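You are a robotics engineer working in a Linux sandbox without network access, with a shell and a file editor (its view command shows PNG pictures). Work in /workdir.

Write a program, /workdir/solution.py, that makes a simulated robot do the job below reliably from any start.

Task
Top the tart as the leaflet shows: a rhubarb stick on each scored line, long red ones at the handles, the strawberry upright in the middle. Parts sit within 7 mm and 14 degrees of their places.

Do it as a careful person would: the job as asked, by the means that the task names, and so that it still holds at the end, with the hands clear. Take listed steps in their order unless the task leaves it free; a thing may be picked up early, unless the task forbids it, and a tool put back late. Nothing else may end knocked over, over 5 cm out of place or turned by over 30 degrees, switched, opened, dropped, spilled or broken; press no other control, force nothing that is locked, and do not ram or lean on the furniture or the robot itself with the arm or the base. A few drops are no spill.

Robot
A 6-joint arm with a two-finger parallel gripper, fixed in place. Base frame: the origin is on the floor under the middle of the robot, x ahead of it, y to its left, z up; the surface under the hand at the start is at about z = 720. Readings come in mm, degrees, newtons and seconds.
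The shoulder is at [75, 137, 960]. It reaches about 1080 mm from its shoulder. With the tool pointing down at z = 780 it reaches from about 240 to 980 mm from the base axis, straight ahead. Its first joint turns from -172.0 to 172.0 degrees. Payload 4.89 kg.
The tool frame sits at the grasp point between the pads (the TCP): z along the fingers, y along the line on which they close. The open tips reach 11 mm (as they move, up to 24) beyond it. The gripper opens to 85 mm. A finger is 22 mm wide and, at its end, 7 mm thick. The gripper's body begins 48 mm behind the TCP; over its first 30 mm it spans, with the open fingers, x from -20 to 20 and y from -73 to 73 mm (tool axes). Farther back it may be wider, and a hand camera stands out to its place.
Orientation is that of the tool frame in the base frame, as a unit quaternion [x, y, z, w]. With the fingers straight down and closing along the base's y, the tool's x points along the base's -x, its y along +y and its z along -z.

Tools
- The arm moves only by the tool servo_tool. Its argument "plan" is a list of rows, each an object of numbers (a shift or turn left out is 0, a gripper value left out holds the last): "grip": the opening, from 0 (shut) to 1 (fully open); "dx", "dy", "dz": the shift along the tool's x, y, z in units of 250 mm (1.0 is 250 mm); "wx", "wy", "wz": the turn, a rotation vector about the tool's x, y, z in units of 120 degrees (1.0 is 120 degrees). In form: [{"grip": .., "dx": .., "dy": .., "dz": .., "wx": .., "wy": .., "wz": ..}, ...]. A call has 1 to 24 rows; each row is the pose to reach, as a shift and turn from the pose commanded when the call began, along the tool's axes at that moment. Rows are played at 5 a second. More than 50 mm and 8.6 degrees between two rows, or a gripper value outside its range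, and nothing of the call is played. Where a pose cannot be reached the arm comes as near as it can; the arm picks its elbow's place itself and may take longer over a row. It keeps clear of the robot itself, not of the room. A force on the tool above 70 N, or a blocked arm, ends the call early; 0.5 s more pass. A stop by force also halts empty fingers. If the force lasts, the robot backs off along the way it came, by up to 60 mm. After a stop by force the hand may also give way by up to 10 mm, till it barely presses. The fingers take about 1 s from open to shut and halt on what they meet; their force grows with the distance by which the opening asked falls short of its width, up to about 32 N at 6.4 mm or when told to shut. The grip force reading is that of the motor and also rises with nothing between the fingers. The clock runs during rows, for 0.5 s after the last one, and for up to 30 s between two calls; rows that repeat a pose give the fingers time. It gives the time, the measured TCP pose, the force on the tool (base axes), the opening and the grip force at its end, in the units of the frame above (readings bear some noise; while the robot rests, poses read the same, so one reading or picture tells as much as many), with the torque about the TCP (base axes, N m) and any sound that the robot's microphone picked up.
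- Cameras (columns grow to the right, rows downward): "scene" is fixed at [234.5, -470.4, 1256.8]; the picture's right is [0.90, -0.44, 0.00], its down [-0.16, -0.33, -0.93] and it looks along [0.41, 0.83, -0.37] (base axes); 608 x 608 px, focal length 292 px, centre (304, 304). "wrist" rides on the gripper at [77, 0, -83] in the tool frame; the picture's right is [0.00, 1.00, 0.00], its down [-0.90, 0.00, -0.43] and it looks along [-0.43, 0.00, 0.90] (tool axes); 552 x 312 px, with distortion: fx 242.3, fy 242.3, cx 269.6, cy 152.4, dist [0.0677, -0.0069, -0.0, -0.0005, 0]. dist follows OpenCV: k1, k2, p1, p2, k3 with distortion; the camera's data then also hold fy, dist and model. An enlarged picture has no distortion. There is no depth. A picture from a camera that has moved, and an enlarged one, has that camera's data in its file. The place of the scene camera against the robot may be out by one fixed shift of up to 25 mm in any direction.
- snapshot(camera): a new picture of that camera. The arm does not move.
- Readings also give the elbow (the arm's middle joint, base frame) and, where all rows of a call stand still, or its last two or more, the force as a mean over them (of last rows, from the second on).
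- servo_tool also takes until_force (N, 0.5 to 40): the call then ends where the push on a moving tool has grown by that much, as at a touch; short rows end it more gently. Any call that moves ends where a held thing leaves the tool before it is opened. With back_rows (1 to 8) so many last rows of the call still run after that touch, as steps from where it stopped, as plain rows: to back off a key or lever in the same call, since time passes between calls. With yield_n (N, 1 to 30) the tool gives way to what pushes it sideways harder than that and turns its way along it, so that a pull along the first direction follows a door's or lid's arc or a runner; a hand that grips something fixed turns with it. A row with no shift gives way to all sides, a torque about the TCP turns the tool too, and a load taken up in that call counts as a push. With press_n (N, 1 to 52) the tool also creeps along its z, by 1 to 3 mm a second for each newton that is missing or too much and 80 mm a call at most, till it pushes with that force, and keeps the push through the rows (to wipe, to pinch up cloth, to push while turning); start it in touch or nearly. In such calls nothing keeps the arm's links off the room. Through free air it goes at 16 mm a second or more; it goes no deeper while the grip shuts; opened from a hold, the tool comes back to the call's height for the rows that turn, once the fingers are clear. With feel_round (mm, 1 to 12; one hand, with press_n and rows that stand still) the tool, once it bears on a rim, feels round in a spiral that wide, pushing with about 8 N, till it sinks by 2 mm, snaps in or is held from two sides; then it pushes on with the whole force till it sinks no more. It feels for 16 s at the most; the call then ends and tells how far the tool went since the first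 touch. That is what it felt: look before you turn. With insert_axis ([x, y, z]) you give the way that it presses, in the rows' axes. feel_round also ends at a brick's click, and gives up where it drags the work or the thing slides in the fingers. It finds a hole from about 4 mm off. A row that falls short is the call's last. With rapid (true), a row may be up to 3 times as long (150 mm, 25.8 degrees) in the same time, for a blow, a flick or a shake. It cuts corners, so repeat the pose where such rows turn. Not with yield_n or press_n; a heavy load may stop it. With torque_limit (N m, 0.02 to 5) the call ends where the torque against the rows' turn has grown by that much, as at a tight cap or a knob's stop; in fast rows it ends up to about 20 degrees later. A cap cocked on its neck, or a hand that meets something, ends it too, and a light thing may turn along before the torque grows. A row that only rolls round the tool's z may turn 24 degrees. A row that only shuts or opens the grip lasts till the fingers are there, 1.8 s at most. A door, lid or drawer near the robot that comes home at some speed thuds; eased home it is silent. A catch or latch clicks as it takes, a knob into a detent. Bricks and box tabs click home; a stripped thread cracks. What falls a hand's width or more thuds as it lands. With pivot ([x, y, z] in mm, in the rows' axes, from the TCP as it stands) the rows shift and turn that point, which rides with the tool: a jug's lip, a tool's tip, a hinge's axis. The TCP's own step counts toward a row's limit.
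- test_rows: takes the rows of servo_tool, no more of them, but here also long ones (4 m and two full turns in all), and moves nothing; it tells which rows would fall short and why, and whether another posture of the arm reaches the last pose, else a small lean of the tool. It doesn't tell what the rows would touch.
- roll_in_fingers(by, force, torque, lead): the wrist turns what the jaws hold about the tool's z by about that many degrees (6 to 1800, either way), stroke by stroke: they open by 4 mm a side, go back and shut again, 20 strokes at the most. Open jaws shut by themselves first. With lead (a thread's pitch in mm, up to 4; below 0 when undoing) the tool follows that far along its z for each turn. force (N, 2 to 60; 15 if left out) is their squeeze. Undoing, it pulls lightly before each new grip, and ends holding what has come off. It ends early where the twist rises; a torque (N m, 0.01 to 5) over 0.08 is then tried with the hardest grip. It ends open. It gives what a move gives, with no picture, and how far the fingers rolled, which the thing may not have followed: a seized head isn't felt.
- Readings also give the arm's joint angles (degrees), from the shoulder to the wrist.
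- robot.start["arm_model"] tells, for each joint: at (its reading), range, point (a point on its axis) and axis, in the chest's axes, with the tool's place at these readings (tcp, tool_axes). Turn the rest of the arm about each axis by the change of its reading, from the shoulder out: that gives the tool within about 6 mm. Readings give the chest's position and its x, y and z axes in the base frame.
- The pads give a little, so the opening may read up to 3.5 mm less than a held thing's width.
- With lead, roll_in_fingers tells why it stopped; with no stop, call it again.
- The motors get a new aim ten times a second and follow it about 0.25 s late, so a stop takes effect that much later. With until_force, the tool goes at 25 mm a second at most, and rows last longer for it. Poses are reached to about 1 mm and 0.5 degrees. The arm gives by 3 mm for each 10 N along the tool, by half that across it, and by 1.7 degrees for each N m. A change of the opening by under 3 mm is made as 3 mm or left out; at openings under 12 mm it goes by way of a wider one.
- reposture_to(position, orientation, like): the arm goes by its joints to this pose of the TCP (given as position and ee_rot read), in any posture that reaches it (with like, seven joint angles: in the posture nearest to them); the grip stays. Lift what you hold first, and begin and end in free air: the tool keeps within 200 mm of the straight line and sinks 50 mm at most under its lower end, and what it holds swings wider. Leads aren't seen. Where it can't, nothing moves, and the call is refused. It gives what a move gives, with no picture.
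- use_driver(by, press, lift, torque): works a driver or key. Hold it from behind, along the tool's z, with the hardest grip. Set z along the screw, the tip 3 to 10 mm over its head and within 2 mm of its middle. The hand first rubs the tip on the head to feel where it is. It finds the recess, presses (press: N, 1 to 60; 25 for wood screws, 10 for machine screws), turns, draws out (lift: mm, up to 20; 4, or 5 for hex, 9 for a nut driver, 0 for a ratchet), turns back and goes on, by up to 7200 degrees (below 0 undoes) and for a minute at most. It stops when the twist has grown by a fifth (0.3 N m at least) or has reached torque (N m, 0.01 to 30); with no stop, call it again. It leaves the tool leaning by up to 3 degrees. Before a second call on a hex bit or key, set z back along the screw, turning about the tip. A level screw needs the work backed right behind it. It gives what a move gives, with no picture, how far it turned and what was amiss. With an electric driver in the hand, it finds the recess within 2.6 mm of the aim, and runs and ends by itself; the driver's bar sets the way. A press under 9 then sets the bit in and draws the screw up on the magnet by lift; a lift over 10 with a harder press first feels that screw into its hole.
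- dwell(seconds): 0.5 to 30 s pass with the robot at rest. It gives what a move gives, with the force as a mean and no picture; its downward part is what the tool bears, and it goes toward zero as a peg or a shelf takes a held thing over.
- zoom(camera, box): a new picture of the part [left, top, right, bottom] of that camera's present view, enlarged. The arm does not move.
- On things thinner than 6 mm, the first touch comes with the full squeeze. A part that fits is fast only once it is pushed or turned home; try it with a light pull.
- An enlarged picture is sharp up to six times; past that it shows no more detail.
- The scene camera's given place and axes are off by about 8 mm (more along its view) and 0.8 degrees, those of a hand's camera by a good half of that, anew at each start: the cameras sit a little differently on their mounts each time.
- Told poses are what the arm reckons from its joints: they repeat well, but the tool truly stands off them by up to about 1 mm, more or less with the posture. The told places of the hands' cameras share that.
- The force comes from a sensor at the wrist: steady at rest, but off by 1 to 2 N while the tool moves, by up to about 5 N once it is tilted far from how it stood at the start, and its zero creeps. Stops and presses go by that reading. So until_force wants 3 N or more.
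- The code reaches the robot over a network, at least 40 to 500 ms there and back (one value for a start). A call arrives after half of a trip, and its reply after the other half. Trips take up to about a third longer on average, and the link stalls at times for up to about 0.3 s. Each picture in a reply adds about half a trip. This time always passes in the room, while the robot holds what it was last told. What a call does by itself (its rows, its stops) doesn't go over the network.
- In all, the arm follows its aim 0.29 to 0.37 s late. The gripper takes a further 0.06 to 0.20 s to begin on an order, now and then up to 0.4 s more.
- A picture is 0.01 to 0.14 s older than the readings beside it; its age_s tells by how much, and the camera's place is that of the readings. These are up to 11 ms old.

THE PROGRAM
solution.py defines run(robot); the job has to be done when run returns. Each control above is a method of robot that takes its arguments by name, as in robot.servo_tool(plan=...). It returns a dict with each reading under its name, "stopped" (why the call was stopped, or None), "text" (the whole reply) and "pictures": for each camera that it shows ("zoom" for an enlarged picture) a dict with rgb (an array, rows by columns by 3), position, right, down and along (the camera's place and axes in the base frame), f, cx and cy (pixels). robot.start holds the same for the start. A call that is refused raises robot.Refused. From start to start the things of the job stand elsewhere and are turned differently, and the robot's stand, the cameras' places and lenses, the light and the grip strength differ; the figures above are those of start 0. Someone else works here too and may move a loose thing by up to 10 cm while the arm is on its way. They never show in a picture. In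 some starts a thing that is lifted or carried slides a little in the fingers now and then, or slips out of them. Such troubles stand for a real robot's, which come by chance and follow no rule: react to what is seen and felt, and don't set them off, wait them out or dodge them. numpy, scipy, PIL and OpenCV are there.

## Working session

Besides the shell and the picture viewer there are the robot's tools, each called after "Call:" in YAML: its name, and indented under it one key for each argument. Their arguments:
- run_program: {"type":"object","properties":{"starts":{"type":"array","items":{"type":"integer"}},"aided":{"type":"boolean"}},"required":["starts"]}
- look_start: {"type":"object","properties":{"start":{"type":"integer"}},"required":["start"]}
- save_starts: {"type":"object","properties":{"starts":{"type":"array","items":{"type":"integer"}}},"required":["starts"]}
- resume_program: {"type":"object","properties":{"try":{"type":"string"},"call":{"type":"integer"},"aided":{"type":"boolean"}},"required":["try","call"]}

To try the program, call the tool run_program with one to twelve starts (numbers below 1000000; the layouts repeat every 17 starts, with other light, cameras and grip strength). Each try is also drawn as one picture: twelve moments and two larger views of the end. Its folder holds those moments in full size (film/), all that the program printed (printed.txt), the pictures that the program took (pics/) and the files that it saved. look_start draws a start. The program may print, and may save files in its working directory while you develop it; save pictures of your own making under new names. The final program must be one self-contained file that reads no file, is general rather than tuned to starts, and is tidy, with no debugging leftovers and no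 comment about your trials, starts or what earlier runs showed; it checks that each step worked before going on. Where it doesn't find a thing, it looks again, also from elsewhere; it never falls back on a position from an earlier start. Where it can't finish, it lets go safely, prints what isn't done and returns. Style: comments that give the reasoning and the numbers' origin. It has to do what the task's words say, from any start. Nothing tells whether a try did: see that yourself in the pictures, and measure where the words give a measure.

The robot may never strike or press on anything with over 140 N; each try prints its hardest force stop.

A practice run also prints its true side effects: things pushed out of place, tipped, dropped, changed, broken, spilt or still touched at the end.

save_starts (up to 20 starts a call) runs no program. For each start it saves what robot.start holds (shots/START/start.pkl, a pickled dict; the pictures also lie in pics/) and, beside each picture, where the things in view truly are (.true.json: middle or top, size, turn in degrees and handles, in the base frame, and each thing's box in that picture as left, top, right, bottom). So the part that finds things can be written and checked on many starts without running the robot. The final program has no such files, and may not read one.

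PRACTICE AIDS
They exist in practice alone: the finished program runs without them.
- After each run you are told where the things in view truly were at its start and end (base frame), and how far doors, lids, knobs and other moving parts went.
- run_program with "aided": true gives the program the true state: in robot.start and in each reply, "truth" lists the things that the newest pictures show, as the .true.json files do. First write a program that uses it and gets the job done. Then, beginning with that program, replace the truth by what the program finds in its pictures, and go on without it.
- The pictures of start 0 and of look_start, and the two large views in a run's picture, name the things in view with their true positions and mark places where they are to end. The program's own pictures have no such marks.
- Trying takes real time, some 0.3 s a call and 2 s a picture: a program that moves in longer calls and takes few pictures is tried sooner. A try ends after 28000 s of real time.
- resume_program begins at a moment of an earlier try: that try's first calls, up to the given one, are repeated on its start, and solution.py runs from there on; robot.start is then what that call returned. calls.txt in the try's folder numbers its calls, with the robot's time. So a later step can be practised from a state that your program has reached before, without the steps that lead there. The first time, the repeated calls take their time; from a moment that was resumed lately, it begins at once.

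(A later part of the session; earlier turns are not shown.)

```bash
cd /workdir && cat src/50_world.py src/60_plan.py src/90_dev.py
```

```text
# --------------------------------------------------------------------------- the table and what stands on it

NOMINAL_TABLE = 720.0     # measured anew once the tart is in view
CELL = 2.0                # of the height map
MAP_HALF = 800.0
BOARD_HEIGHT = 8.0
CLUTTER_HEIGHT = 260.0    # taken for whatever no picture sees past; the leaflet, the tallest thing, is 230
WALL = 5000.0


def table_pixels(view):
    """The table is the only large thing that is bluer than grey."""
    a, b, _ = view.colour
    return view.clear & (a + b < 0.02) & (b < 0.14)


def board_pixels(view):
    a, b, _ = view.colour
    return view.clear & (a + b >= 0.02) & (np.abs(a - 0.06) < 0.11) & (b < 0.27)


def convex(points, shape):
    mask = np.zeros(shape, np.uint8)
    cv2.fillConvexPoly(mask, np.round(cv2.convexHull(np.float32(points)) * 16).astype(np.int32), 1, shift=4)
    return mask > 0


def grown(mask, mm):
    """A map's mask with its edge moved out by `mm`, or in if that is negative."""
    change = cv2.dilate if mm > 0 else cv2.erode
    return change(mask.astype(np.uint8), disc(abs(mm) / CELL)) > 0


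def opened(mask, mm):
    return grown(grown(mask, -mm), mm)


class World:
    """A height map of the work place, made from survey pictures, and the list of parts.

    The room is convex, so no wall can stand within the hull of the table top and the places
    where the robot has been; everything beyond that hull counts as wall."""

    def __init__(self, tart, open_air):
        self.tart, self.open_air = tart, open_air
        self.table_z = tart.p[2] - FILLING_DEPTH
        self.origin = tart.p[:2] - MAP_HALF
        self.grid = level_grid(tart.p, MAP_HALF, CELL, self.table_z)
        self.shape = self.grid.shape[:2]
        self.radius = np.linalg.norm((self.grid - tart.p)[..., :2], axis=-1)
        self.views, self.parts = [], []
        self.footprints = np.zeros(self.shape, bool)      # wherever a part has been seen

    def add(self, views, with_parts=True):
        """Makes the map anew with these further pictures, and lists the parts in them."""
        self.views += views
        in_tart_frame = self.tart.inverse().apply(self.grid)
        dish = self.radius < CRUST_RADII[1] + 2
        handles = (np.abs(in_tart_frame[..., 0]) < 147) & (np.abs(in_tart_frame[..., 1]) < 29)
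        blue = self._find_table(dish)
        white = self._find_boards()
        self.floor = np.float32(self.table_z + BOARD_HEIGHT * self.boards)
        self.floor[handles] = self.tart.p[2] + 9
        self.floor[dish] = self.tart.p[2] + CRUST_HEIGHT * (self.radius[dish] > CRUST_RADII[0])
        self.near_edge = ~grown(self.table, -30)
        self.near_table = grown(self.table, 20) & (self.radius < 620)

        for view in views if with_parts else ():
            self.merge(self.spot(view))
        for part in self.parts:
            self.footprints |= convex(self.cells(part.corners), self.shape)
        # The margin round the dish and the parts takes in their shadows.
        self.known = grown(np.any(blue, 0) & self.table, 2) | self.boards | grown(dish | handles | self.footprints, 12)

        # Whatever else is on the table is no taller than the lowest line of sight that passes over it.
        clutter = np.float32(CLUTTER_HEIGHT * opened(self.table & ~self.known, 4))
        for view, b, w in zip(self.views, blue, white):
            floor_seen = grown(b & self.table | w, -2).astype(np.uint8)
            for height in np.arange(12, CLUTTER_HEIGHT, 4):
                shrink = 1 - height / (view.position[2] - self.table_z)
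                if shrink > 0.1:
                    to_height = np.c_[np.eye(2) * shrink, self.cells(view.position) * (1 - shrink)]
                    passes = cv2.warpAffine(floor_seen, to_height, self.shape[::-1], flags=cv2.INTER_NEAREST) > 0
                    clutter[passes] = np.minimum(clutter[passes], height)

        # The skirting keeps the table's edge 17 mm off a wall, and the hull errs outward by some 4 mm.
        free = cv2.findNonZero((grown(self.table, 12) | self.footprints).astype(np.uint8))
        room = convex(np.vstack([cv2.convexHull(free)[:, 0], self.cells(self.open_air)]), self.shape)
        self.fixed = np.float32(np.where(room, np.where(clutter > 0, self.table_z + clutter, 0), WALL))
        self._fixed_with_margins = [cv2.dilate(self.fixed, disc(mm / CELL)) + up for mm, up in ((0, 2), (10, 8), (24, 20))]
        return self

    def _find_table(self, dish):
        """Sets self.table, the hull of the top, and returns the bare top that each view sees."""
        def joined_to_dish(mask, gap):
            _, pieces = cv2.connectedComponents((grown(mask, gap / 2) | dish).astype(np.uint8))
            return mask & (pieces == pieces[dish][0]) | dish

        blue = [view.sample(table_pixels(view), self.grid) > 0.5 for view in self.views]
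        looked = np.sum([view.sample(view.clear, self.grid) > 0.5 for view in self.views], 0)
        agreed = opened(np.sum(blue, 0) > 0.55 * looked, 4)
        top = joined_to_dish(agreed, 16)
        # The room's floor mirrors the sky in places. That is cut off along the table's front
        # edge, which is the longest straight piece of the outline on the robot's side.
        edge = self.grid[top & ~grown(top, -2)] - self.tart.p
        lines = []
        for yaw in bearing(self.tart.p - self.open_air.mean(0)) + np.arange(-45, 45, 0.25):
            counts, limits = np.histogram(edge @ heading(yaw), np.arange(-600, -140, 2))
            counts = counts[1:] + counts[:-1]
            lines.append((counts.max(), yaw, limits[counts.argmax()]))
        count, yaw, front = max(lines)
        if count * CELL > 350 and len(self.views) > 1:
            # Behind that edge, pieces of the top may be parted by the length of a stick.
            top = joined_to_dish(agreed & ((self.grid - self.tart.p) @ heading(yaw) > front), 70)
        self.table = convex(cv2.findNonZero(top.astype(np.uint8)), self.shape)
        return blue

    def _find_boards(self):
        """Sets self.boards, the flat white rectangles, and returns what each view sees of them."""
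        views, grid = self.views, self.grid + BOARD_HEIGHT * UP
        white = [view.sample(board_pixels(view), grid) > 0.5 for view in views]
        blue = [view.sample(table_pixels(view), grid) > 0.5 for view in views]
        looked = np.sum([view.sample(view.clear, grid) > 0.5 for view in views], 0)
        whiter = np.sum(white, 0) > np.maximum(0.5 * looked, np.sum(blue, 0))
        whiter = opened(whiter & grown(self.table, -4) & (self.radius > 135), 10)
        self.boards = np.zeros(self.shape, bool)
        for outline in cv2.findContours(whiter.astype(np.uint8), cv2.RETR_EXTERNAL, cv2.CHAIN_APPROX_NONE)[0]:
            rectangle = cv2.minAreaRect(outline)
            area = convex(cv2.boxPoints(rectangle), self.shape)
            if min(rectangle[1]) * CELL > 120 and whiter[area].mean() > 0.72:
                self.boards |= area
        return [w & self.boards for w in white]

    def facing(self, roughly):
        """The bearing across the table, square to its edges, that is nearest to `roughly`."""
        outline = cv2.convexHull(cv2.findNonZero((self.boards if self.boards.any() else self.table).astype(np.uint8)))
        return roughly + wrap(cv2.minAreaRect(outline)[2] - roughly, 90)

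    def cells(self, points):
        return (np.asarray(points)[..., :2] - self.origin) / CELL

    def read(self, image, points):
        """A map's values under these points."""
        cells = np.clip(self.cells(points) + 0.5, 0, self.shape[0] - 1).astype(int)
        return image[cells[..., 1], cells[..., 0]]

    def level(self, point):
        return float(self.read(self.floor, point))

    def spot(self, view):
        """The parts in a picture. Printed ones and other red things have no table, board or filling round them."""
        rows, columns = np.mgrid[:view.height, :view.width]
        under = view.on_plane(np.stack([columns, rows], -1), self.table_z + BOARD_HEIGHT)
        ground = (table_pixels(view) | board_pixels(view) & self.read(self.boards, under)
                  | self.read(self.radius < 140, under))
        others = (skin(view, "pink") > 0) | (skin(view, "green") > 0) | ~view.clear
        parts = []
        for part in spot_parts(view, self.level, [part for part in self.parts if part.placed]):
            around = part.pose.p + ring(SIZE[part.kind][0] / 2 + 10, 0, 36)[None]
            share = view.sample(ground & ~others, around).sum() / max(view.sample(~others, around).sum(), 1)
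            if share > 0.35 and self.read(self.near_table, part.pose.p):
                parts.append(part)
        return parts

    def merge(self, spotted):
        """Adds parts to the list. Of two that lie on the same spot, the better fit stays."""
        for new in spotted:
            rivals = [old for old in self.parts if old.overlaps(new)]
            if all(old.quality < new.quality for old in rivals):
                self.parts = [old for old in self.parts if old not in rivals] + [new]

    def observe(self, view):
        """Brings the list of loose parts up to date with a newer picture."""
        spotted = self.spot(view)
        for old in [part for part in self.parts if not part.placed]:
            same = [new for new in spotted if old.overlaps(new) and (old.kind == "green") == (new.kind == "green")]
            if same:
                new = max(same, key=lambda part: part.quality)
                spotted.remove(new)
                if new.quality > min(old.quality - 0.1, 0.7):
                    old.kind, old.pose, old.quality = new.kind, new.pose, new.quality
            elif in_full_view(view, old.kind, old.pose) and cover(view, old.kind, old.pose) < 0.4:
                self.parts.remove(old)
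        self.parts += [new for new in spotted if not any(old.overlaps(new) for old in self.parts)]

    def free_spots(self, without, count=3):
        """Places on a board or the table with level, empty ground round them, far from anything tall."""
        heights = self.obstacles(without)[0]
        level = cv2.morphologyEx(heights, cv2.MORPH_GRADIENT, disc(1)) == 0
        free = level & self.table & self.known & (self.radius > 150) & (heights < self.table_z + BOARD_HEIGHT + 2)
        room, headroom = (CELL * cv2.distanceTransform(mask.astype(np.uint8), cv2.DIST_L2, 5) for mask in (free, self.fixed == 0))
        score = np.where(room > 30, np.minimum(room, 48) + 0.15 * np.minimum(headroom, 160) - 0.03 * self.radius, -np.inf)
        spots = []
        while len(spots) < count and np.isfinite(score.max()):
            spot = self.grid.reshape(-1, 3)[score.argmax()]
            spots.append(np.r_[spot[:2], self.level(spot)])
            score[np.linalg.norm(self.grid - spot, axis=-1) < 90] = -np.inf
        return spots

    def ground(self, without):
        """The height map of the table, the boards, the tart and all parts but one."""
        heights = self.floor.copy()
        for part in self.parts:
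            if part is not without:
                footprint = convex(self.cells(part.corners), self.shape)
                heights[footprint] = np.maximum(heights[footprint], part.corners[:, 2].max())
        return heights

    def obstacles(self, without=None):
        """Three height maps of all but one part, with ever wider margins."""
        ground = self.ground(without)
        return [np.maximum(fixed, cv2.dilate(ground, disc(mm / CELL)) + up)
                for fixed, (mm, up) in zip(self._fixed_with_margins, ((0, 0.8), (4, 0.8), (12, 10)))]

    def fit(self, part, views):
        """Fits the part to close pictures of it. Returns the share of its outline that fits, its
        pose, and the log odds by which its roll beats any other.

        On even ground it can only lie flat, and most lie right way up, so other poses have to
        fit clearly better. One picture can't tell a tilt from a change of place."""
        kind, ground = part.kind, self.ground(part)
        levels = {self.level(part.pose.p), *self.read(self.floor, part.corners)}
        around = part.surroundings(5)
        uneven = np.ptp(self.read(ground, around)) > 3 or not self.read(self.table, around).all()
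        lowest, highest = cv2.erode(ground, disc(2)), cv2.dilate(ground, disc(2))

        def flat(axes, place, favour):
            sight = views[0].position - place
            for level in levels:
                start = resting(kind, axes, np.r_[place[:2], level])
                start.p[:2] += sight[:2] * (start.p[2] - place[2]) / sight[2]      # stay on the line of sight
                yield favour, *fit_outline(views, kind, start, FLAT)

        def merit(trial):
            # It can neither be sunk into the ground nor float above it.
            favour, score, pose = trial
            points = pose.apply(np.vstack([CORNERS[kind] * [share, 1, 1] for share in (1, 0.7, 0.4, 0.1)]))
            sunk = (self.read(lowest, points) - points[:, 2]).max()
            afloat = (points[:, 2] - self.read(highest, points)).min()
            return score + favour - 0.04 * np.clip(max(sunk, afloat) - 1.5, 0, 8)

        upright = turn(UP, bearing(part.pose.axes[:, 0]))
        trials = list(flat(upright, part.pose.p, 0.05))
        if max(score for _, score, _ in trials) < 0.88:
            if kind == "strawberry":
                others = [turn(UP, yaw) @ turn(X_AXIS, BERRY_FLANK) for yaw in range(0, 360, 45)]
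            else:
                others = [turn(UP, yaw) @ turn(Y_AXIS, 90) for yaw in range(0, 360, 90)]     # on end
            trials += [trial for axes in others for trial in flat(axes, part.pose.p, -0.05)]
            if len(views) > 1 and uneven:
                nearest = max(trials, key=merit)[2]
                trials += [(-0.02, *fit_outline(views, kind, Pose(nearest.p, nearest.axes @ turn(Y_AXIS, pitch)), FREE))
                           for pitch in (0, -30, 30)]
        _, score, pose = max(trials, key=merit)
        if kind == "strawberry" or abs(pose.axes[2, 0]) > 0.9:
            return score, pose, np.inf

        axis, roll, certainty = find_roll(views, kind, pose, uneven)
        rest = min(RESTING_ROLLS, key=lambda rest: abs(wrap(rest - roll)))
        off = abs(wrap(rest - roll))                  # one picture may misjudge the roll by 15 degrees
        level = turn(UP, bearing(axis.axes[:, 0])) @ turn(X_AXIS, rest if off < 20 else roll)
        trials = list(flat(level, pose.p, 0.05 * (off < 10)))
        if len(views) > 1 and (uneven or off >= 10):
            start = Pose(pose.p, axis.axes @ turn(X_AXIS, roll))
            trials.append((0, *fit_outline(views, kind, start, (20, 20, 20, 0.03, 40, 40), start.axes)))
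        return *max(trials, key=merit)[1:], certainty
# --------------------------------------------------------------------------- planning

BERRY_WIDTH = 27.0    # as the pads read it
STAND_OFF = 42.0      # above a grip or a place: clears the 29 mm strawberry

# (roll, cost) for setting a part down on a free spot. The hand can turn a part by about 100 degrees
# in one grip. Let go at a tilt, a stick falls flat from up to 50 degrees, the strawberry from 36.
STICK_STOPS = ((0, 8), (15, 9), (-15, 9), (30, 10), (-30, 10), (87, 16), (-102, 16), (-177, 24))
BERRY_STOPS = ((0, 8), (12, 9), (24, 10), (BERRY_FLANK, 16))


class Grip:
    """One way of taking a part: the tool's pose, the width between the pads, the opening
    with which the fingers come, and the direction from which they come."""

    def __init__(self, part, tool, width, opening, down, cost):
        self.tool, self.width, self.opening, self.cost = tool, width, opening, cost
        self.above = tool.shifted(-STAND_OFF * down)
        self.in_hand = tool.inverse() * part.pose


def grips(part):
    """Grips by the sides, by the ends, or by back and underside, with the tool leaning about
    the line on which the fingers close. Deep, centred, upright and untried ones cost least."""
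    axes, middle = part.pose.axes, part.pose.p
    if part.kind == "strawberry":
        middle = part.pose.apply([0, 0, -5])          # where it is widest
    if part.kind != "strawberry":
        ways = [(sign * axes[:, i], SIZE[part.kind][i], i) for i in range(3) for sign in (1, -1)]
    elif axes[2, 2] > 0.9:
        ways = [(heading(yaw), BERRY_WIDTH, 1) for yaw in range(0, 360, 30)]
    else:
        ways = [(sign * unit(np.cross(UP, axes[:, 2])), BERRY_WIDTH, 1) for sign in (1, -1)]
    for closing, width, i in ways:
        if abs(closing[2]) > 0.6:
            continue
        down = unit(closing * closing[2] - UP)
        upright = np.column_stack([np.cross(closing, down), closing, down])
        square = np.degrees(np.arctan2(-axes[:, 2] @ upright[:, 0], -axes[:, 2] @ down))
        # How far the tips go past the part's middle, and how far the pads sit off it sideways.
        if part.kind == "strawberry":
            depths, offsets, slacks = (4.5, 3), (0, -4, 4), (20, 10)
        elif i == 0:
            depths, offsets, slacks = (5.8, 3, 0.5, -2), (0, -4, 4), (12, 7)
        else:
            far = SIZE[part.kind][0] / 2 - 9
            depths, offsets, slacks = (5.8, 3.6, 1.5), (0, -far / 2, far / 2, -far, far), (12, 7)
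        for pitch in {*range(-60, 61, 10), round(float(np.clip(square, -60, 60)), 1)}:
            tool = upright @ turn(Y_AXIS, pitch)
            lean = angle_between(tool[:, 2], -UP)
            failures = sum(angle_of(tool @ failed.T) < 15 for failed in part.failed_grips)
            for depth, offset, slack in product(depths, offsets, slacks):
                place = middle + tool @ [offset, 0, depth - tip_reach(width)]
                cost = (0.03 * lean + 0.2 * (depths[0] - depth) + 0.08 * abs(offset) + 0.15 * (slacks[0] - slack)
                        + 2.5 * failures)
                yield Grip(part, Pose(place, tool), width, width + slack, down, cost)


class Plan:
    """A grip, and the pose in which the part is then set down: in its slot, or on a free spot."""

    def __init__(self, grip, goal, final, cost):
        self.grip, self.goal, self.final, self.cost = grip, goal, final, cost


class Planner:
    """Finds grips, places and ways that keep the hand clear, with one part left out of the map."""

    def __init__(self, arm, world, part=None):
        self.arm, self.world, self.part = arm, world, part
        self.maps = world.obstacles(part)

    def room(self, pose, opening, load=None):
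        """0 if the hand can't be there; 1 to 3 for the widest margin that it keeps."""
        housings, reachable = self.arm.wrist(pose)
        if not reachable:
            return 0
        points = hand_points(round(opening)) if load is None else np.vstack([hand_points(round(opening)), load])
        points = np.vstack([pose.apply(points), *(housings[:, None] + WRIST_BALL)])
        for margins, heights in enumerate(self.maps):
            if (self.world.read(heights, points) > points[:, 2]).any():
                return margins
        return 3

    def _cramp(self, tool, above, *openings):
        """The cost of working at this pose for want of room."""
        least = 3
        for pose, opening in [(tool, opening) for opening in openings] + [(above, openings[0])]:
            least = min(least, self.room(pose, opening))
            if not least:
                return np.inf
        return 1.2 * (least == 1)

    def _roll(self, a, b):
        return 0.002 * abs(self.arm.swing_and_roll(a)[1] - self.arm.swing_and_roll(b)[1])

    def plan(self, slot):
        """The cheapest way to bring the part into `slot`, or else nearer to it: onto a free
        spot and, as far as the wrist allows, turned right way up. None if it can't be taken."""
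        part, berry = self.part, self.part.kind == "strawberry"
        spots = self.world.free_spots(part)
        aims = []                                   # (cost, in its slot, poses that differ only in place and yaw)
        if slot is not None:
            yaws = range(0, 360, 30 if berry else 180)
            aims.append((0, True, [Pose(slot.p, turn(UP, yaw) @ slot.axes) for yaw in yaws]))
        tilt = angle_between(part.pose.axes[:, 2], UP)
        for roll, cost in BERRY_STOPS if berry else STICK_STOPS:
            # Nothing is gained by putting it back as it was.
            useful = [spot for spot in spots if abs(roll) < tilt - 30 or np.linalg.norm(spot - part.pose.p) > 45]
            poses = [resting(part.kind, turn(UP, yaw) @ turn(X_AXIS, roll), spot)
                     for spot in useful for yaw in range(0, 360, 30)]
            aims += [(cost, False, poses)] * bool(poses)

        options = []
        for grip in grips(part):
            to_tool = grip.in_hand.inverse()
            tips = to_tool.apply(section_corners(finger_sections(grip.width)[0], 1))
            for cost, final, poses in aims:
                lean = angle_between(poses[0].axes @ to_tool.axes[:, 2], -UP)
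                lowest = (tips @ poses[0].axes.T)[:, 2].min() - (CORNERS[part.kind] @ poses[0].axes.T)[:, 2].min()
                # On the tart there is room for the fingers only at a stick's sides.
                by_the_sides = berry or abs(to_tool.axes[1, 1]) > 0.9
                if lean < (32 if final and not berry else 62) and lowest > 1 and (by_the_sides or not final):
                    options.append((grip.cost + cost + 0.04 * lean, grip, final, poses))
        options.sort(key=lambda option: option[0])

        best, at_pick = Plan(None, None, False, np.inf), {}
        for cost, grip, final, poses in options:
            if cost > best.cost - 0.05:
                break
            if grip not in at_pick:
                at_pick[grip] = self._cramp(grip.tool, grip.above, grip.opening, grip.width)
                if np.isfinite(at_pick[grip]):
                    at_pick[grip] += self._roll(self.arm.aim, grip.tool)
            cost += at_pick[grip]
            for goal in poses if cost < best.cost else ():
                tool = goal * grip.in_hand.inverse()
                total = cost + self._roll(grip.tool, tool)
                if total < best.cost:
                    total += self._cramp(tool, tool.shifted(STAND_OFF * UP), grip.width + 7, grip.width)
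                if total < best.cost:
                    best = Plan(grip, goal, final, total)
        return best if best.grip else None

    def route(self, goal, opening, load=None):
        """A way to `goal` with as much room as can be had: straight, or by poses above the two
        ends or nearer to the tart, over which the air is free. It is a list of (poses, cramped),
        or None if there is no way."""
        start, hub = self.arm.aim, self.world.tart.p + 200 * UP
        stuck = self.room(start, opening, load) == 0

        def exits(pose):
            inward = (hub - pose.p) * [1, 1, 0]
            raised = pose.shifted(35 * UP)
            aside = [[pose.shifted(inward * min(1, mm / max(np.linalg.norm(inward), 1)) + 35 * UP)] for mm in (40, 130)]
            high = pose.at_height(max(raised.p[2], self.world.table_z + CLUTTER_HEIGHT + 60))
            return [[], [raised], *aside, [raised, Pose(hub, pose.axes)], [high]]

        @lru_cache(maxsize=None)
        def leg(a, b):
            cost, least = 0.0, 3
            for pose in self.arm.line(a, b, step=12, step_angle=4):
                room = self.room(pose, opening, load)
                if room == 0 and not (stuck and np.linalg.norm(pose.p - start.p) < 40 and pose.p[2] > start.p[2] - 15):
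                    return np.inf, None
                cost += (30, 5, 0.7, 0)[room]
                least = min(least, room)
                if load is not None:                    # what slips out here could fall off the table
                    cost += 1.5 * self.world.read(self.world.near_edge, pose.apply(load.mean(0)))
            path = self.arm.line(a, b, step=(5, 5, 22, 40)[least], step_angle=(3, 3, 6, 7.5)[least])
            return cost + len(path), (path, least < 2)

        best = (np.inf, None)
        for out, back in product(exits(start), exits(goal)):
            stops = [start, *out, *back[::-1], goal]
            if sum(np.linalg.norm(a.p - b.p) / 40 + 1 for a, b in zip(stops, stops[1:])) < best[0]:
                costs, legs = zip(*(leg(a, b) for a, b in zip(stops, stops[1:])))
                if sum(costs) < best[0]:
                    best = (sum(costs), legs)
        return best[1]


# ---- development only
import pickle, time, traceback
np.set_printoptions(precision=1, suppress=True, linewidth=200)
_LOG = open('log.txt', 'w'); _VIEWS = []; _STATE = {'clock': 0, 'calls': 0, 'truth': None}
def log(*a): print(f"[{_STATE['clock']:.0f}s c{_STATE['calls']} v{len(_VIEWS)}]", *a, file=_LOG, flush=True)
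class _Spy:
    def __init__(s, r): s.r = r; s.start = r.start; s.Refused = r.Refused
    def __getattr__(s, n):
        f = getattr(s.r, n)
        def g(**k):
            out = f(**k); _STATE['calls'] += 1; _STATE['clock'] = out.get('clock', _STATE['clock'])
            if out.get('pictures'): _STATE['truth'] = out.get('truth')
            if out.get('stopped') and 'as much as was asked' not in out['stopped']: log('  stopped:', out['stopped'][:110], out['position'])
            for w in ('thud', 'crack', 'short'):
                if w in out['text'] and n == 'servo_tool': log('  text:', out['text'][-200:].replace('\n', ' | ')); break
            return out
        return g
def _desc(p): return f"{p.p.round(1)} y{bearing(p.axes[:,0]):.0f} p{np.degrees(np.arcsin(np.clip(p.axes[2,0],-1,1))):.0f} r{np.degrees(np.arctan2(p.axes[2,1],p.axes[2,2])):.0f}"
def _truth(part, tool=None):
    T = _STATE['truth']; T = T['things'] if isinstance(T, dict) else T
    T = [t for t in T or [] if part.kind in t['name']]
    if not T: return ''
    t = min(T, key=lambda t: np.linalg.norm(part.pose.p - t['centre'])); e = t['centre'] - part.pose.p
    if np.linalg.norm(e) > 25: return '| TRUE ?'
    if tool is not None: e = e @ tool.axes
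    return f"| TRUE d{e} dyaw {wrap(t['yaw'] - bearing(part.pose.axes[:, 0]), 180):.0f} tilt {t.get('tilt')}"
def _distinct(T):
    out = []
    for t in T:
        if all(angle_between(t[2].axes[:, 2], o[2].axes[:, 2]) > 12 for o in out): out.append(t)
    return out
_view0 = Eye._view
def _view1(self, picture):
    v = _view0(self, picture); v.index = len(_VIEWS)
    _VIEWS.append(dict(meta={k: x for k, x in picture.items() if k != 'rgb'}, fingers=v.fingers, fix=v.fix, cast=v.cast, truth=_STATE['truth'],
                       pose=(self.arm.pose.p, self.arm.pose.axes), opening=self.arm.opening, calls=_STATE['calls']))
    return v
Eye._view = _view1
_run0 = run
def run(robot):
    t = time.process_time()
    try: _run0(_Spy(robot))
    except Exception: log(traceback.format_exc()); print(traceback.format_exc()[-900:])
    finally:
        pickle.dump(_VIEWS, open('views.pkl', 'wb')); print('clock', _STATE['clock'], 'calls', _STATE['calls'], 'views', len(_VIEWS), 'cpu', round(time.process_time() - t))
def _keep_world(w):
    import gzip
    d = {k: v for k, v in w.__dict__.items() if k not in ('grid', 'parts', 'tart', 'views')}
    d['tart'] = (w.tart.p, w.tart.axes); d['parts'] = [(p.kind, p.pose.p, p.pose.axes, p.quality) for p in w.parts]
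    pickle.dump(d, gzip.open('world.pkl.gz', 'wb', 1))
```

```bash
cd /workdir && cat src/30_tart.py src/40_parts.py
```

```text
# --------------------------------------------------------------------------- the tart

FILLING_DEPTH = 22.0      # the filling's top above the table
FILLING_COLOUR = (0.16, 0.50)
CRUST_RADII, CRUST_HEIGHT = (111.0, 129.0), 12.0       # height above the filling
TEXTURE_CELL = 0.5


def masked_blur(image, mask, sigma):
    mask = mask.astype(np.float32)
    return cv2.GaussianBlur(image * mask, (0, 0), sigma) / (cv2.GaussianBlur(mask, (0, 0), sigma) + 1e-3)


def tart_candidates(view, z, centre, half):
    """Places that look like an even yellow disc with a cool-coloured ring round it, best first."""
    cell = 5
    grid = level_grid(centre, half, cell, z)
    a, b = view.sample(view.colour[0], grid), view.sample(view.colour[1], grid)
    seen = view.sample(view.clear, grid) > 0.99
    yellow = b - 0.7 * np.abs(a - FILLING_COLOUR[0])
    radius = np.linalg.norm(level_grid((0, 0), 180, cell, 0), axis=-1)

    def mean(image, area):
        kernel = area.astype(np.float32) / area.sum()
        total, share = (cv2.filter2D(np.float32(i), -1, kernel, borderType=cv2.BORDER_CONSTANT)
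                        for i in (image * seen, seen))
        return total / np.maximum(share, 0.3), share

    inside, share = mean(yellow, radius < 95)
    spread = np.sqrt(np.maximum(mean(yellow ** 2, radius < 95)[0] - inside ** 2, 0))
    around = mean(a + b, (radius > 145) & (radius < 175))[0]
    score = np.where(share > 0.5, inside - spread - 0.6 * around, -9)
    places = []
    while score.max() > 0.2 and len(places) < 3:
        places.append(grid.reshape(-1, 3)[score.argmax()])
        score[np.linalg.norm(grid - places[-1], axis=-1) < 150] = -9
    return places


def filling_texture(view, points):
    """The filling's fine pattern (bubbles, scored lines) at `points`, and where filling is seen."""
    a, b, brightness = view.colour
    filling = view.clear & (b > 0.35) & (a > -0.03) & (a < 0.33) & (b > 1.7 * a)
    filling = cv2.morphologyEx(filling.astype(np.uint8), cv2.MORPH_CLOSE, np.ones((3, 3)))
    filling = cv2.erode(filling, np.ones((5, 5)))
    seen = view.sample(filling, points) > 0.99
    brightness = view.sample(brightness, points)
    fine = masked_blur(brightness, seen, 0.8) - masked_blur(brightness, seen, 3 / TEXTURE_CELL)
    return np.clip(fine, -0.08, 0.08) * seen, seen


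def best_shift(image, patch):
    """Where `patch` fits best in the larger `image`: mm from the middle, and the correlation."""
    score = np.nan_to_num(cv2.matchTemplate(image, patch, cv2.TM_CCORR_NORMED))
    row, column = np.unravel_index(score[1:-1, 1:-1].argmax(), np.subtract(score.shape, 2))
    near = score[row:row + 3, column:column + 3]
    peak = [index + 1 + np.clip((c - a) / max(2 * (2 * b - a - c), 1e-9), -1, 1)
            for index, (a, b, c) in ((column, near[1]), (row, near[:, 1]))]
    return (peak - (np.array(score.shape[::-1]) - 1) / 2) * TEXTURE_CELL, float(near[1, 1])


def calibrate(views, centre):
    """The hand camera's mounting error and the filling's height, such that the filling's
    pattern falls on the same places in all views. Returns (fix, z, rms in mm) or None."""
    x = np.r_[np.zeros(6), centre[2]]
    for search in (50, 8):                                   # cells, for the first and the second pass
        cams = [view.corrected(x[:6]) for view in views]
        grid = level_grid(centre, 130, TEXTURE_CELL, x[6])
        maps = [filling_texture(cam, grid) for cam in cams]
        pairs = []
        for i, j in combinations(range(len(cams)), 2):
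            shift, _ = best_shift(np.pad(maps[j][0], search), maps[i][0])
            dx, dy = np.round(shift / TEXTURE_CELL).astype(int)
            here, there = [], []
            for row, column in product(range(100, 421, 40), repeat=2):
                a = np.s_[row - 30:row + 30, column - 30:column + 30]
                b = np.s_[row + dy - 40:row + dy + 40, column + dx - 40:column + dx + 40]
                if min(maps[i][1][a].mean(), maps[j][1][b].mean()) > 0.85:
                    step, score = best_shift(maps[j][0][b], maps[i][0][a])
                    if score > 0.45:
                        here.append(grid[row, column])
                        there.append(grid[row + dy, column + dx] + np.r_[step, 0])
            if here:
                pairs.append((i, j, cams[i].project(here), cams[j].project(there)))
        if len({i for pair in pairs for i in pair[:2]}) < len(views):
            return None

        def misfit(x):
            cams = [view.corrected(x[:6]) for view in views]
            gaps = [(cams[i].on_plane(a, x[6]) - cams[j].on_plane(b, x[6]))[:, :2] for i, j, a, b in pairs]
            # The mounting is known to be off by some 5 mm and half a degree at most.
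            return np.r_[np.concatenate(gaps).ravel(), x[:3] / 5, x[3:6] / 0.01]

        fit = least_squares(misfit, x, loss="soft_l1", f_scale=0.5, x_scale=[1, 1, 1, .003, .003, .003, 1])
        x = fit.x
    return x[:6], x[6], float(np.sqrt(np.mean(fit.fun[:-6] ** 2)))


def read_scored_lines(view, centre):
    """The tart's frame (origin in the middle, x towards a handle) from its twelve lines, or None."""
    grid = level_grid(centre, 140, TEXTURE_CELL, centre[2])
    texture, _ = filling_texture(view, grid)
    darkness = -cv2.GaussianBlur(texture, (0, 0), 1.0)

    def lines(angle, outer, inner):
        # All twelve lines run from 57.5 to 107.5 mm; every second one has an inner line, 21 to 53 mm.
        spokes = [(30 * k, np.arange(58, 106, 0.5), outer) for k in range(12)]
        spokes += [(30 + 60 * k, np.arange(22, 52, 0.5), inner) for k in range(6)]
        return np.concatenate([np.outer(radii, heading(angle + a)[:2]) for a, radii, use in spokes if use])

    def contrast(x, outer=True, inner=True):
        cells = (lines(x[2], outer, inner) + x[:2] + 140) / TEXTURE_CELL
        return ndimage.map_coordinates(darkness, cells.T[::-1], order=1).mean()

    trials = []
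    for angle in np.arange(0, 60, 0.75):
        patch = np.zeros((441, 441), np.float32)
        patch[tuple(np.round(lines(angle, True, True) / TEXTURE_CELL + 220).astype(int).T[::-1])] = 1
        guess = np.r_[best_shift(darkness, patch)[0], angle]
        trials.append((contrast(guess), guess))
    score, guess = max(trials, key=lambda trial: trial[0])
    x = minimize(lambda x: -contrast(x) / score, guess, method="Nelder-Mead",
                 options={"initial_simplex": guess + np.vstack([np.zeros(3), 0.4 * np.eye(3)])}).x
    if score < 1.25 * np.median([trial[0] for trial in trials]):
        return None
    middle = centre + np.r_[x[:2], 0]

    # The white handles stand out from 128 to 146 mm, a little above the filling, on a short line.
    r, w = np.meshgrid(np.r_[-141:-131:2, 133:143:2], np.arange(-18, 19, 3))
    tabs = np.stack([r, w, np.full(r.shape, 5)], -1)
    frames = [Pose(middle, turn(UP, x[2] + 30 * k)) for k in range(6)]
    return max(frames, key=lambda frame: np.percentile(view.sample(view.colour[2], frame.apply(tabs)), 20))
# --------------------------------------------------------------------------- the parts

# A stick's cross-section, measured on its cut end: (share of the half width, height in mm).
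# The underside is flat; the back has four ribs and is a little lopsided.
SECTION = np.array([(0.94, -8.0), (1.015, -1.6), (0.875, 2.0), (0.89, 4.85), (0.62, 5.55), (0.555, 7.7), (0.2, 6.9),
                    (-0.365, 8.05), (-0.63, 5.75), (-0.79, 6.1), (-0.865, 2.6), (-0.995, 1.0), (-0.945, -8.0)])
# How often each of those corners shows as a line; the blunt ones are rounded off.
CREASES = np.array([0.9, 0.1, 0.35, 0.9, 0.45, 0.9, 0.15, 0.9, 0.9, 0.9, 0.4, 0.75, 0.9])
RESTING_ROLLS = (0, 87, 108, -177, -102)       # degrees; the faces of its hull that it can lie on
BERRY_FLANK = 115                              # degrees; how far a toppled strawberry is tipped


def stick_corners(length, width):
    """A prism along x: first the corners of one end, in order, then those of the other."""
    return np.array([(end * length / 2, y * width / 2, z) for end in (1, -1) for y, z in SECTION])


def berry_corners():
    """It stands on its cut end, tip up. The profile is (radius, height)."""
    profile = [(9, 0), (12.4, 2.6), (13.8, 6), (14.1, 9.5), (13.3, 14.5), (11.1, 20), (7.6, 26), (4.4, 28.5), (1, 29.3)]
    return np.vstack([ring(radius, z - 14.5, 24) for radius, z in profile])


CORNERS = {"strawberry": berry_corners(), "pink": stick_corners(32, 15.8),
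           "red": stick_corners(50, 18.5), "green": stick_corners(50, 18.5)}
SIZE = {kind: np.ptp(corners, axis=0) for kind, corners in CORNERS.items()}


class Part:
    """A stick or the strawberry. Its frame lies in its middle, x along a stick, z up."""

    def __init__(self, kind, pose, quality=0.0):
        self.kind, self.pose, self.quality = kind, pose, quality
        self.placed = False
        self.certainty = 0.0            # the log odds that it is rolled as its pose says
        self.failures = 0
        self.failed_grips = []          # the tool's axes

    @property
    def corners(self):
        return self.pose.apply(CORNERS[self.kind])

    def surroundings(self, mm):
        """Points that take in the part and so many mm round it."""
        return np.vstack([self.corners + offset for offset in ring(mm, 0, 8)])

    def overlaps(self, other):
        """Whether the two share so much ground that they must be the same thing."""
        if np.linalg.norm(self.pose.p - other.pose.p) > 50:
            return False
        a, b = (cv2.convexHull(np.float32(part.corners[:, :2])) for part in (self, other))
        return cv2.intersectConvexConvex(a, b)[0] > 0.3 * min(cv2.contourArea(a), cv2.contourArea(b))


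def redness(view):
    # Table, boards, wood and pastry all lie near a = b / 2; pink reads 0.45, red 1.2.
    return view.colour[0] - 0.5 * view.colour[1]


def skin(view, kind):
    """Positive on the skin of that kind of part; zero about half way through its blurred edge."""
    a, b, _ = view.colour
    if kind == "green":
        return np.minimum(b - 2.2 * a - 0.62, 2 * (b - 0.38))
    return redness(view) - (0.22 if kind == "pink" else 0.33)


def silhouette(view, kind, pose):
    """The corners on the part's outline in the picture, in order: in space and as pixels."""
    corners = pose.apply(CORNERS[kind])
    pixels = view.project(corners)
    order = cv2.convexHull(pixels.astype(np.float32), returnPoints=False).ravel()
    return corners[order], pixels[order]


def in_full_view(view, kind, pose):
    pixels = np.round(silhouette(view, kind, pose)[1]).astype(int)
    if pixels.min() < 2 or (pixels >= [view.width - 2, view.height - 2]).any():
        return False
    return view.clear[pixels[:, 1], pixels[:, 0]].mean() > 0.8


def cover(view, kind, pose):
    """The share of the part's silhouette that shows its colour."""
    inside = np.zeros((view.height, view.width), np.uint8)
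    cv2.fillConvexPoly(inside, np.round(silhouette(view, kind, pose)[1]).astype(np.int32), 1)
    return ((skin(view, kind) > 0) & (inside > 0)).sum() / max(inside.sum(), 1)


def best_template(view, mask, kind, point, reach):
    """The level pose within `reach` mm of `point` whose silhouette covers most of `mask`
    and has least of it in a 3 mm band around. Returns (score, pose)."""
    scale = view.f[0] / max((point - view.position) @ view.axes[:, 2], 30)     # pixels per mm
    shrink = 1.2 / scale
    half, slack = 52, int(1.2 * reach)
    corner = view.project(point) * shrink - half
    to_window = np.float32([[shrink, 0, slack - corner[0]], [0, shrink, slack - corner[1]]])
    window = cv2.warpAffine(mask.astype(np.float32), to_window, (2 * (half + slack),) * 2)
    best = (-1.0, None)
    for yaw in [0] if kind == "strawberry" else range(0, 180, 12):
        pose = Pose(point, turn(UP, yaw))
        inside = np.zeros((2 * half, 2 * half), np.uint8)
        outline = (silhouette(view, kind, pose)[1] * shrink - corner) * 16
        cv2.fillConvexPoly(inside, np.round(outline).astype(np.int32), 1, shift=4)
        band = cv2.dilate(inside, disc(4)) - inside
        template = np.float32(inside / max(inside.sum(), 1) - 0.7 * band / max(band.sum(), 1))
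        _, score, _, place = cv2.minMaxLoc(cv2.matchTemplate(window, template, cv2.TM_CCORR))
        if score > best[0]:
            pixel = view.project(point) + (np.array(place) - slack) / shrink
            best = (score, Pose(view.on_plane(pixel, point[2]), pose.axes))
    return best


def spot_parts(view, level, known):
    """Rough poses of the parts in a picture, other than the `known` ones. `level(point)` is
    the height of what they lie on."""
    def rub_out(mask, part, margin):
        outline = np.round(np.clip(silhouette(view, part.kind, part.pose)[1], -9999, 9999)).astype(np.int32)
        scale = view.f[0] / np.linalg.norm(part.pose.p - view.position)
        cv2.fillConvexPoly(mask, outline, 0)
        cv2.polylines(mask, [outline], True, 0, int(2 * margin * scale) + 1)

    found = []
    for kinds in (("pink", "red", "strawberry"), ("green",)):
        mask = (skin(view, kinds[0]) > 0).astype(np.uint8)
        mask = cv2.morphologyEx(mask, cv2.MORPH_CLOSE, disc(1))
        for part in known:
            rub_out(mask, part, 1.5)
        left = mask.copy()
        for _ in range(40):
            # Start from the thickest spot left, so that parts that touch are taken one by one.
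            depth = cv2.distanceTransform(left, cv2.DIST_L2, 3)
            _, thickest, _, pixel = cv2.minMaxLoc(depth)
            if thickest < 2.5:
                break
            point = view.on_plane(pixel, level(view.on_plane(pixel, level(view.position))) + 8)
            scale = view.f[0] / np.linalg.norm(point - view.position)
            core = np.zeros_like(mask)
            cv2.circle(core, pixel, int(thickest) + 1, 1, -1)
            trials = []
            if 3 < thickest / scale < 30:
                # Pink reads about 0.45 and red 1.2, or as little as 0.6 where it gleams.
                darkness = np.clip((np.percentile(redness(view)[core > 0], 70) - 0.55) / 0.35, 0, 1)
                for kind in kinds:
                    centre = view.on_plane(pixel, point[2] - 8 + SIZE[kind][2] / 2)
                    score, pose = best_template(view, mask, kind, centre, SIZE[kind][0] / 2 - 4)
                    wrong_shade = {"green": 0, "pink": darkness}.get(kind, 1 - darkness)
                    trials.append(Part(kind, pose, score - 0.2 * wrong_shade))
            part = max(trials, key=lambda trial: trial.quality, default=None)
            left[core > 0] = 0
            if part and part.quality > 0.45:
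                rub_out(left, part, 2.5)
                twin = any(np.linalg.norm(other.pose.p - part.pose.p) < 10 for other in found)
                if not twin and in_full_view(view, part.kind, part.pose):
                    found.append(part)
    return found


def skin_outline(view, kind, pose):
    """Points all round the skin as the camera sees it, the outward normal at each, and which of
    them lie on a stick's ends. A cut end is pale, so the skin stops at its near edge."""
    if kind == "strawberry":
        hull = silhouette(view, kind, pose)[0]
        runs = [(np.vstack([hull, hull[:1]]), 100, False)]
    else:
        eye = pose.inverse().apply(view.position)[1:]
        section = CORNERS[kind][:len(CORNERS[kind]) // 2]
        rays = section[:, 1:] - eye
        angles = np.arctan2(rays @ [-eye[1], eye[0]], -rays @ eye)
        first, count = angles.argmin(), (angles.argmax() - angles.argmin()) % len(section) + 1
        near = np.roll(section, -first, 0)[:count]
        one, other = pose.apply(near), pose.apply(near[::-1] * [-1, 1, 1])
        runs = [(one, 22, True), ([one[-1], other[0]], 28, False), (other, 22, True), ([other[-1], one[0]], 28, False)]
    points, edges, at_end = [], [], []
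    for corners, count, is_end in runs:
        steps = np.diff(corners, axis=0)
        lengths = np.r_[0, np.cumsum(np.linalg.norm(np.diff(view.project(corners), axis=0), axis=1) + 1e-6)]
        where = np.interp((np.arange(count) + 0.5) / count * lengths[-1], lengths, np.arange(len(lengths)))
        index = where.astype(int)
        points.append(np.asarray(corners)[index] + steps[index] * (where % 1)[:, None])
        edges.append(steps[index])
        at_end += [is_end] * count
    points = np.vstack(points)
    normals = np.cross(np.vstack(edges), points - view.position)
    normals /= np.linalg.norm(normals, axis=1, keepdims=True)
    return points, normals * np.sign(np.sum(normals * (points - points.mean(0)))), np.array(at_end)


def outline_gaps(view, kind, pose, reach, ends_only=False):
    """Points of the model's outline, their normals, and how far along these (within `reach` mm)
    the skin ends in the picture; NaN where it doesn't."""
    points, normals, at_end = skin_outline(view, kind, pose)
    steps = np.linspace(-reach, reach, 41)
    profile = view.sample(closed_skin(view, kind), points[:, None] + normals[:, None] * steps[:, None])
    # A cut face that shows is tinted almost like skin.
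    along = (np.vstack([points, view.position]) - pose.p) @ pose.axes[:, 0]
    profile[at_end & (along[:-1] * along[-1] > along[:-1] ** 2)] -= 0.15
    inner, outer = profile[:, :-1], profile[:, 1:]
    places = steps[:-1] + (steps[1] - steps[0]) * inner / np.maximum(inner - outer, 1e-6)
    places = np.where((inner > 0) & (outer < 0), places, np.inf)
    gaps = np.take_along_axis(places, np.abs(places).argmin(1)[:, None], 1)[:, 0]
    used = at_end if ends_only and at_end.any() else slice(None)
    return points[used], normals[used], np.where(np.isfinite(gaps), gaps, np.nan)[used]


@lru_cache(maxsize=8)
def closed_skin(view, kind):
    """Highlights and seeds leave holes in the skin, whose edges would draw the outline in."""
    image = skin(view, kind)
    if kind == "strawberry":
        whole = ndimage.binary_fill_holes(image > 0)
    else:
        whole = cv2.morphologyEx((image > 0).astype(np.uint8), cv2.MORPH_CLOSE, disc(2)) > 0
    return np.where(whole & (image <= 0), np.float32(0.05), image)


FREE, FLAT = (20, 20, 20, 40, 40, 40), (20, 20, 0.03, 0.03, 0.03, 40)


def fit_outline(views, kind, start, leeway, frame=np.eye(3), ends_only=False):
    """Moves the part's model until its outline lies on the skin's edge in all views.

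    `leeway` is how far it may be off `start`: mm along and degrees about the axes of `frame`.
    Returns the share of the outline that fits, and the pose."""
    prior = np.kron(np.eye(2), frame.T) / np.r_[leeway[:3], np.radians(leeway[3:])][:, None]
    pose = start
    for reach in (8, 7, 5, 5, 3.5, 3.5, 2.5, 2.5, 2, 1.5, 1.5, 1.5):
        off = np.r_[pose.p - start.p, Rotation.from_matrix(pose.axes @ start.axes.T).as_rotvec()]
        rows, wanted = [prior], [-prior @ off]
        for view in views:
            points, normals, gaps = outline_gaps(view, kind, pose, reach, ends_only)
            seen = np.isfinite(gaps)
            weight = 1 / np.hypot(1, gaps[seen] / (0.25 * reach))
            rows.append(weight[:, None] * np.hstack([normals, np.cross(points - pose.p, normals)])[seen])
            wanted.append(weight * gaps[seen])
        step = np.linalg.lstsq(np.vstack(rows), np.concatenate(wanted), rcond=None)[0]
        pose = Pose(pose.p + step[:3], Rotation.from_rotvec(step[3:]).as_matrix() @ pose.axes)
    gaps = np.concatenate([outline_gaps(view, kind, pose, 1.5, ends_only)[2] for view in views])
    width = 0.8 if kind == "strawberry" else 0.5         # its rim gleams
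    return float(np.nansum(np.exp(-0.5 * (gaps / width) ** 2)) / len(gaps)), pose


def resting(kind, axes, ground):
    """The pose of a part with these axes that lies on the point `ground`."""
    return Pose(ground - (CORNERS[kind] @ axes.T)[:, 2].min() * UP, axes)


def lengthwise_lines(view, kind, pose, across):
    """The lines that run along a stick in the picture: their places (mm along `across`, in
    the plane through its axis) and their steps in log brightness."""
    step = 0.1
    u, x = np.meshgrid(np.arange(-18, 18, step), np.linspace(-1, 1, 21) * (SIZE[kind][0] / 2 - 8))
    blur = max(0.13, 0.8 * np.linalg.norm(view.position - pose.p) / view.f[0]) / step
    profiles = []
    for skew in np.radians(np.arange(-3, 3.1, 0.5)):     # the lines are sharpest when followed exactly
        points = pose.apply(np.dstack([x, (u + skew * x)[..., None] * across]))
        logs = np.log([view.sample(view.rgb[..., channel], points) + 10 for channel in range(3)])
        steps = ndimage.gaussian_filter1d(logs, blur, order=1) * blur * np.sqrt(2 * np.pi)
        steps *= view.sample(view.clear, points) > 0.99
        profiles.append(np.sqrt(np.mean(np.median(steps, 1) ** 2, 0)))
    peaks, found = find_peaks(max(profiles, key=np.linalg.norm), prominence=0.012, wlen=int(9 * blur) | 1)
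    return u[0, peaks], found["prominences"]


def crease_evidence(view, kind, pose, rolls):
    """For a stick on the axis of `pose`, rolled by each of `rolls`: the log likelihood of the lines
    in the picture. An outline says little about which way up a stick lies, but its back shows
    sharp lines and its underside none."""
    eye = pose.inverse().apply(view.position)[1:]
    sight = -unit(eye)
    across = np.array([-sight[1], sight[0]])
    lines, contrast = lengthwise_lines(view, kind, pose, across)
    # Streaks in the skin change the brightness by up to 4 per cent, creases mostly by over 10.
    odds = np.minimum(0.45 + (contrast / 0.033) ** 2.7, 150)
    shifts, spread = np.arange(-4, 4.01, 0.1), 0.22       # mm: the pose's error, and that of one line
    evidence = []
    for roll in rolls:
        rays = CORNERS[kind][:len(SECTION), 1:] @ turn(X_AXIS, roll)[1:, 1:].T - eye
        depth = rays @ sight
        place = rays @ across / depth * np.linalg.norm(eye)
        share = (place[:, None] - place) / (np.roll(place, -1) - place + 1e-9)
        behind = depth[:, None] - (depth + share * (np.roll(depth, -1) - depth))
        chance = CREASES * ~((share > 0) & (share < 1) & (behind > 0.1)).any(1)
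        chance[[place.argmin(), place.argmax()]] = 0.9
        # Corners that fall close together make one line between them.
        weight = chance / np.maximum(np.exp(-0.5 * ((place[:, None] - place) / 0.45) ** 2) @ chance, 1e-3)
        gaps = (shifts[:, None] + place)[..., None] - lines
        met = np.exp(-0.5 * (gaps / spread) ** 2) @ odds / (spread * np.sqrt(2 * np.pi))
        evidence.append((np.log(1 - chance + chance * met) @ weight).max())
    return np.array(evidence)


def find_roll(views, kind, pose, uneven):
    """How a stick on the axis of `pose` is rolled. Returns the frame of that axis, the roll about
    it, and the log odds against any quite different roll."""
    rolls = np.arange(-180, 180, 3)
    resting_there = np.abs(wrap(rolls[:, None] - RESTING_ROLLS)).min(1) < 5
    # Nine in ten lie right way up, and only an edge or a neighbour holds one at an odd roll.
    prior = 2.5 * (np.abs(rolls) < 30) - (1 if uneven else 4) * ~resting_there
    frames = []
    for along in (pose.axes[:, 0], -pose.axes[:, 0]):            # the section is lopsided
        side = unit(np.cross(UP, along))
        frames.append(Pose(pose.p, np.column_stack([along, side, np.cross(along, side)])))
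    evidence = np.array([prior + sum(crease_evidence(view, kind, frame, rolls) for view in views) for frame in frames])
    end, best = np.unravel_index(evidence.argmax(), evidence.shape)
    different = np.abs(wrap(np.array([rolls, -rolls]) - rolls[best] * (1, -1)[end])) > 35
    return frames[end], rolls[best], evidence.max() - evidence[different].max()
```

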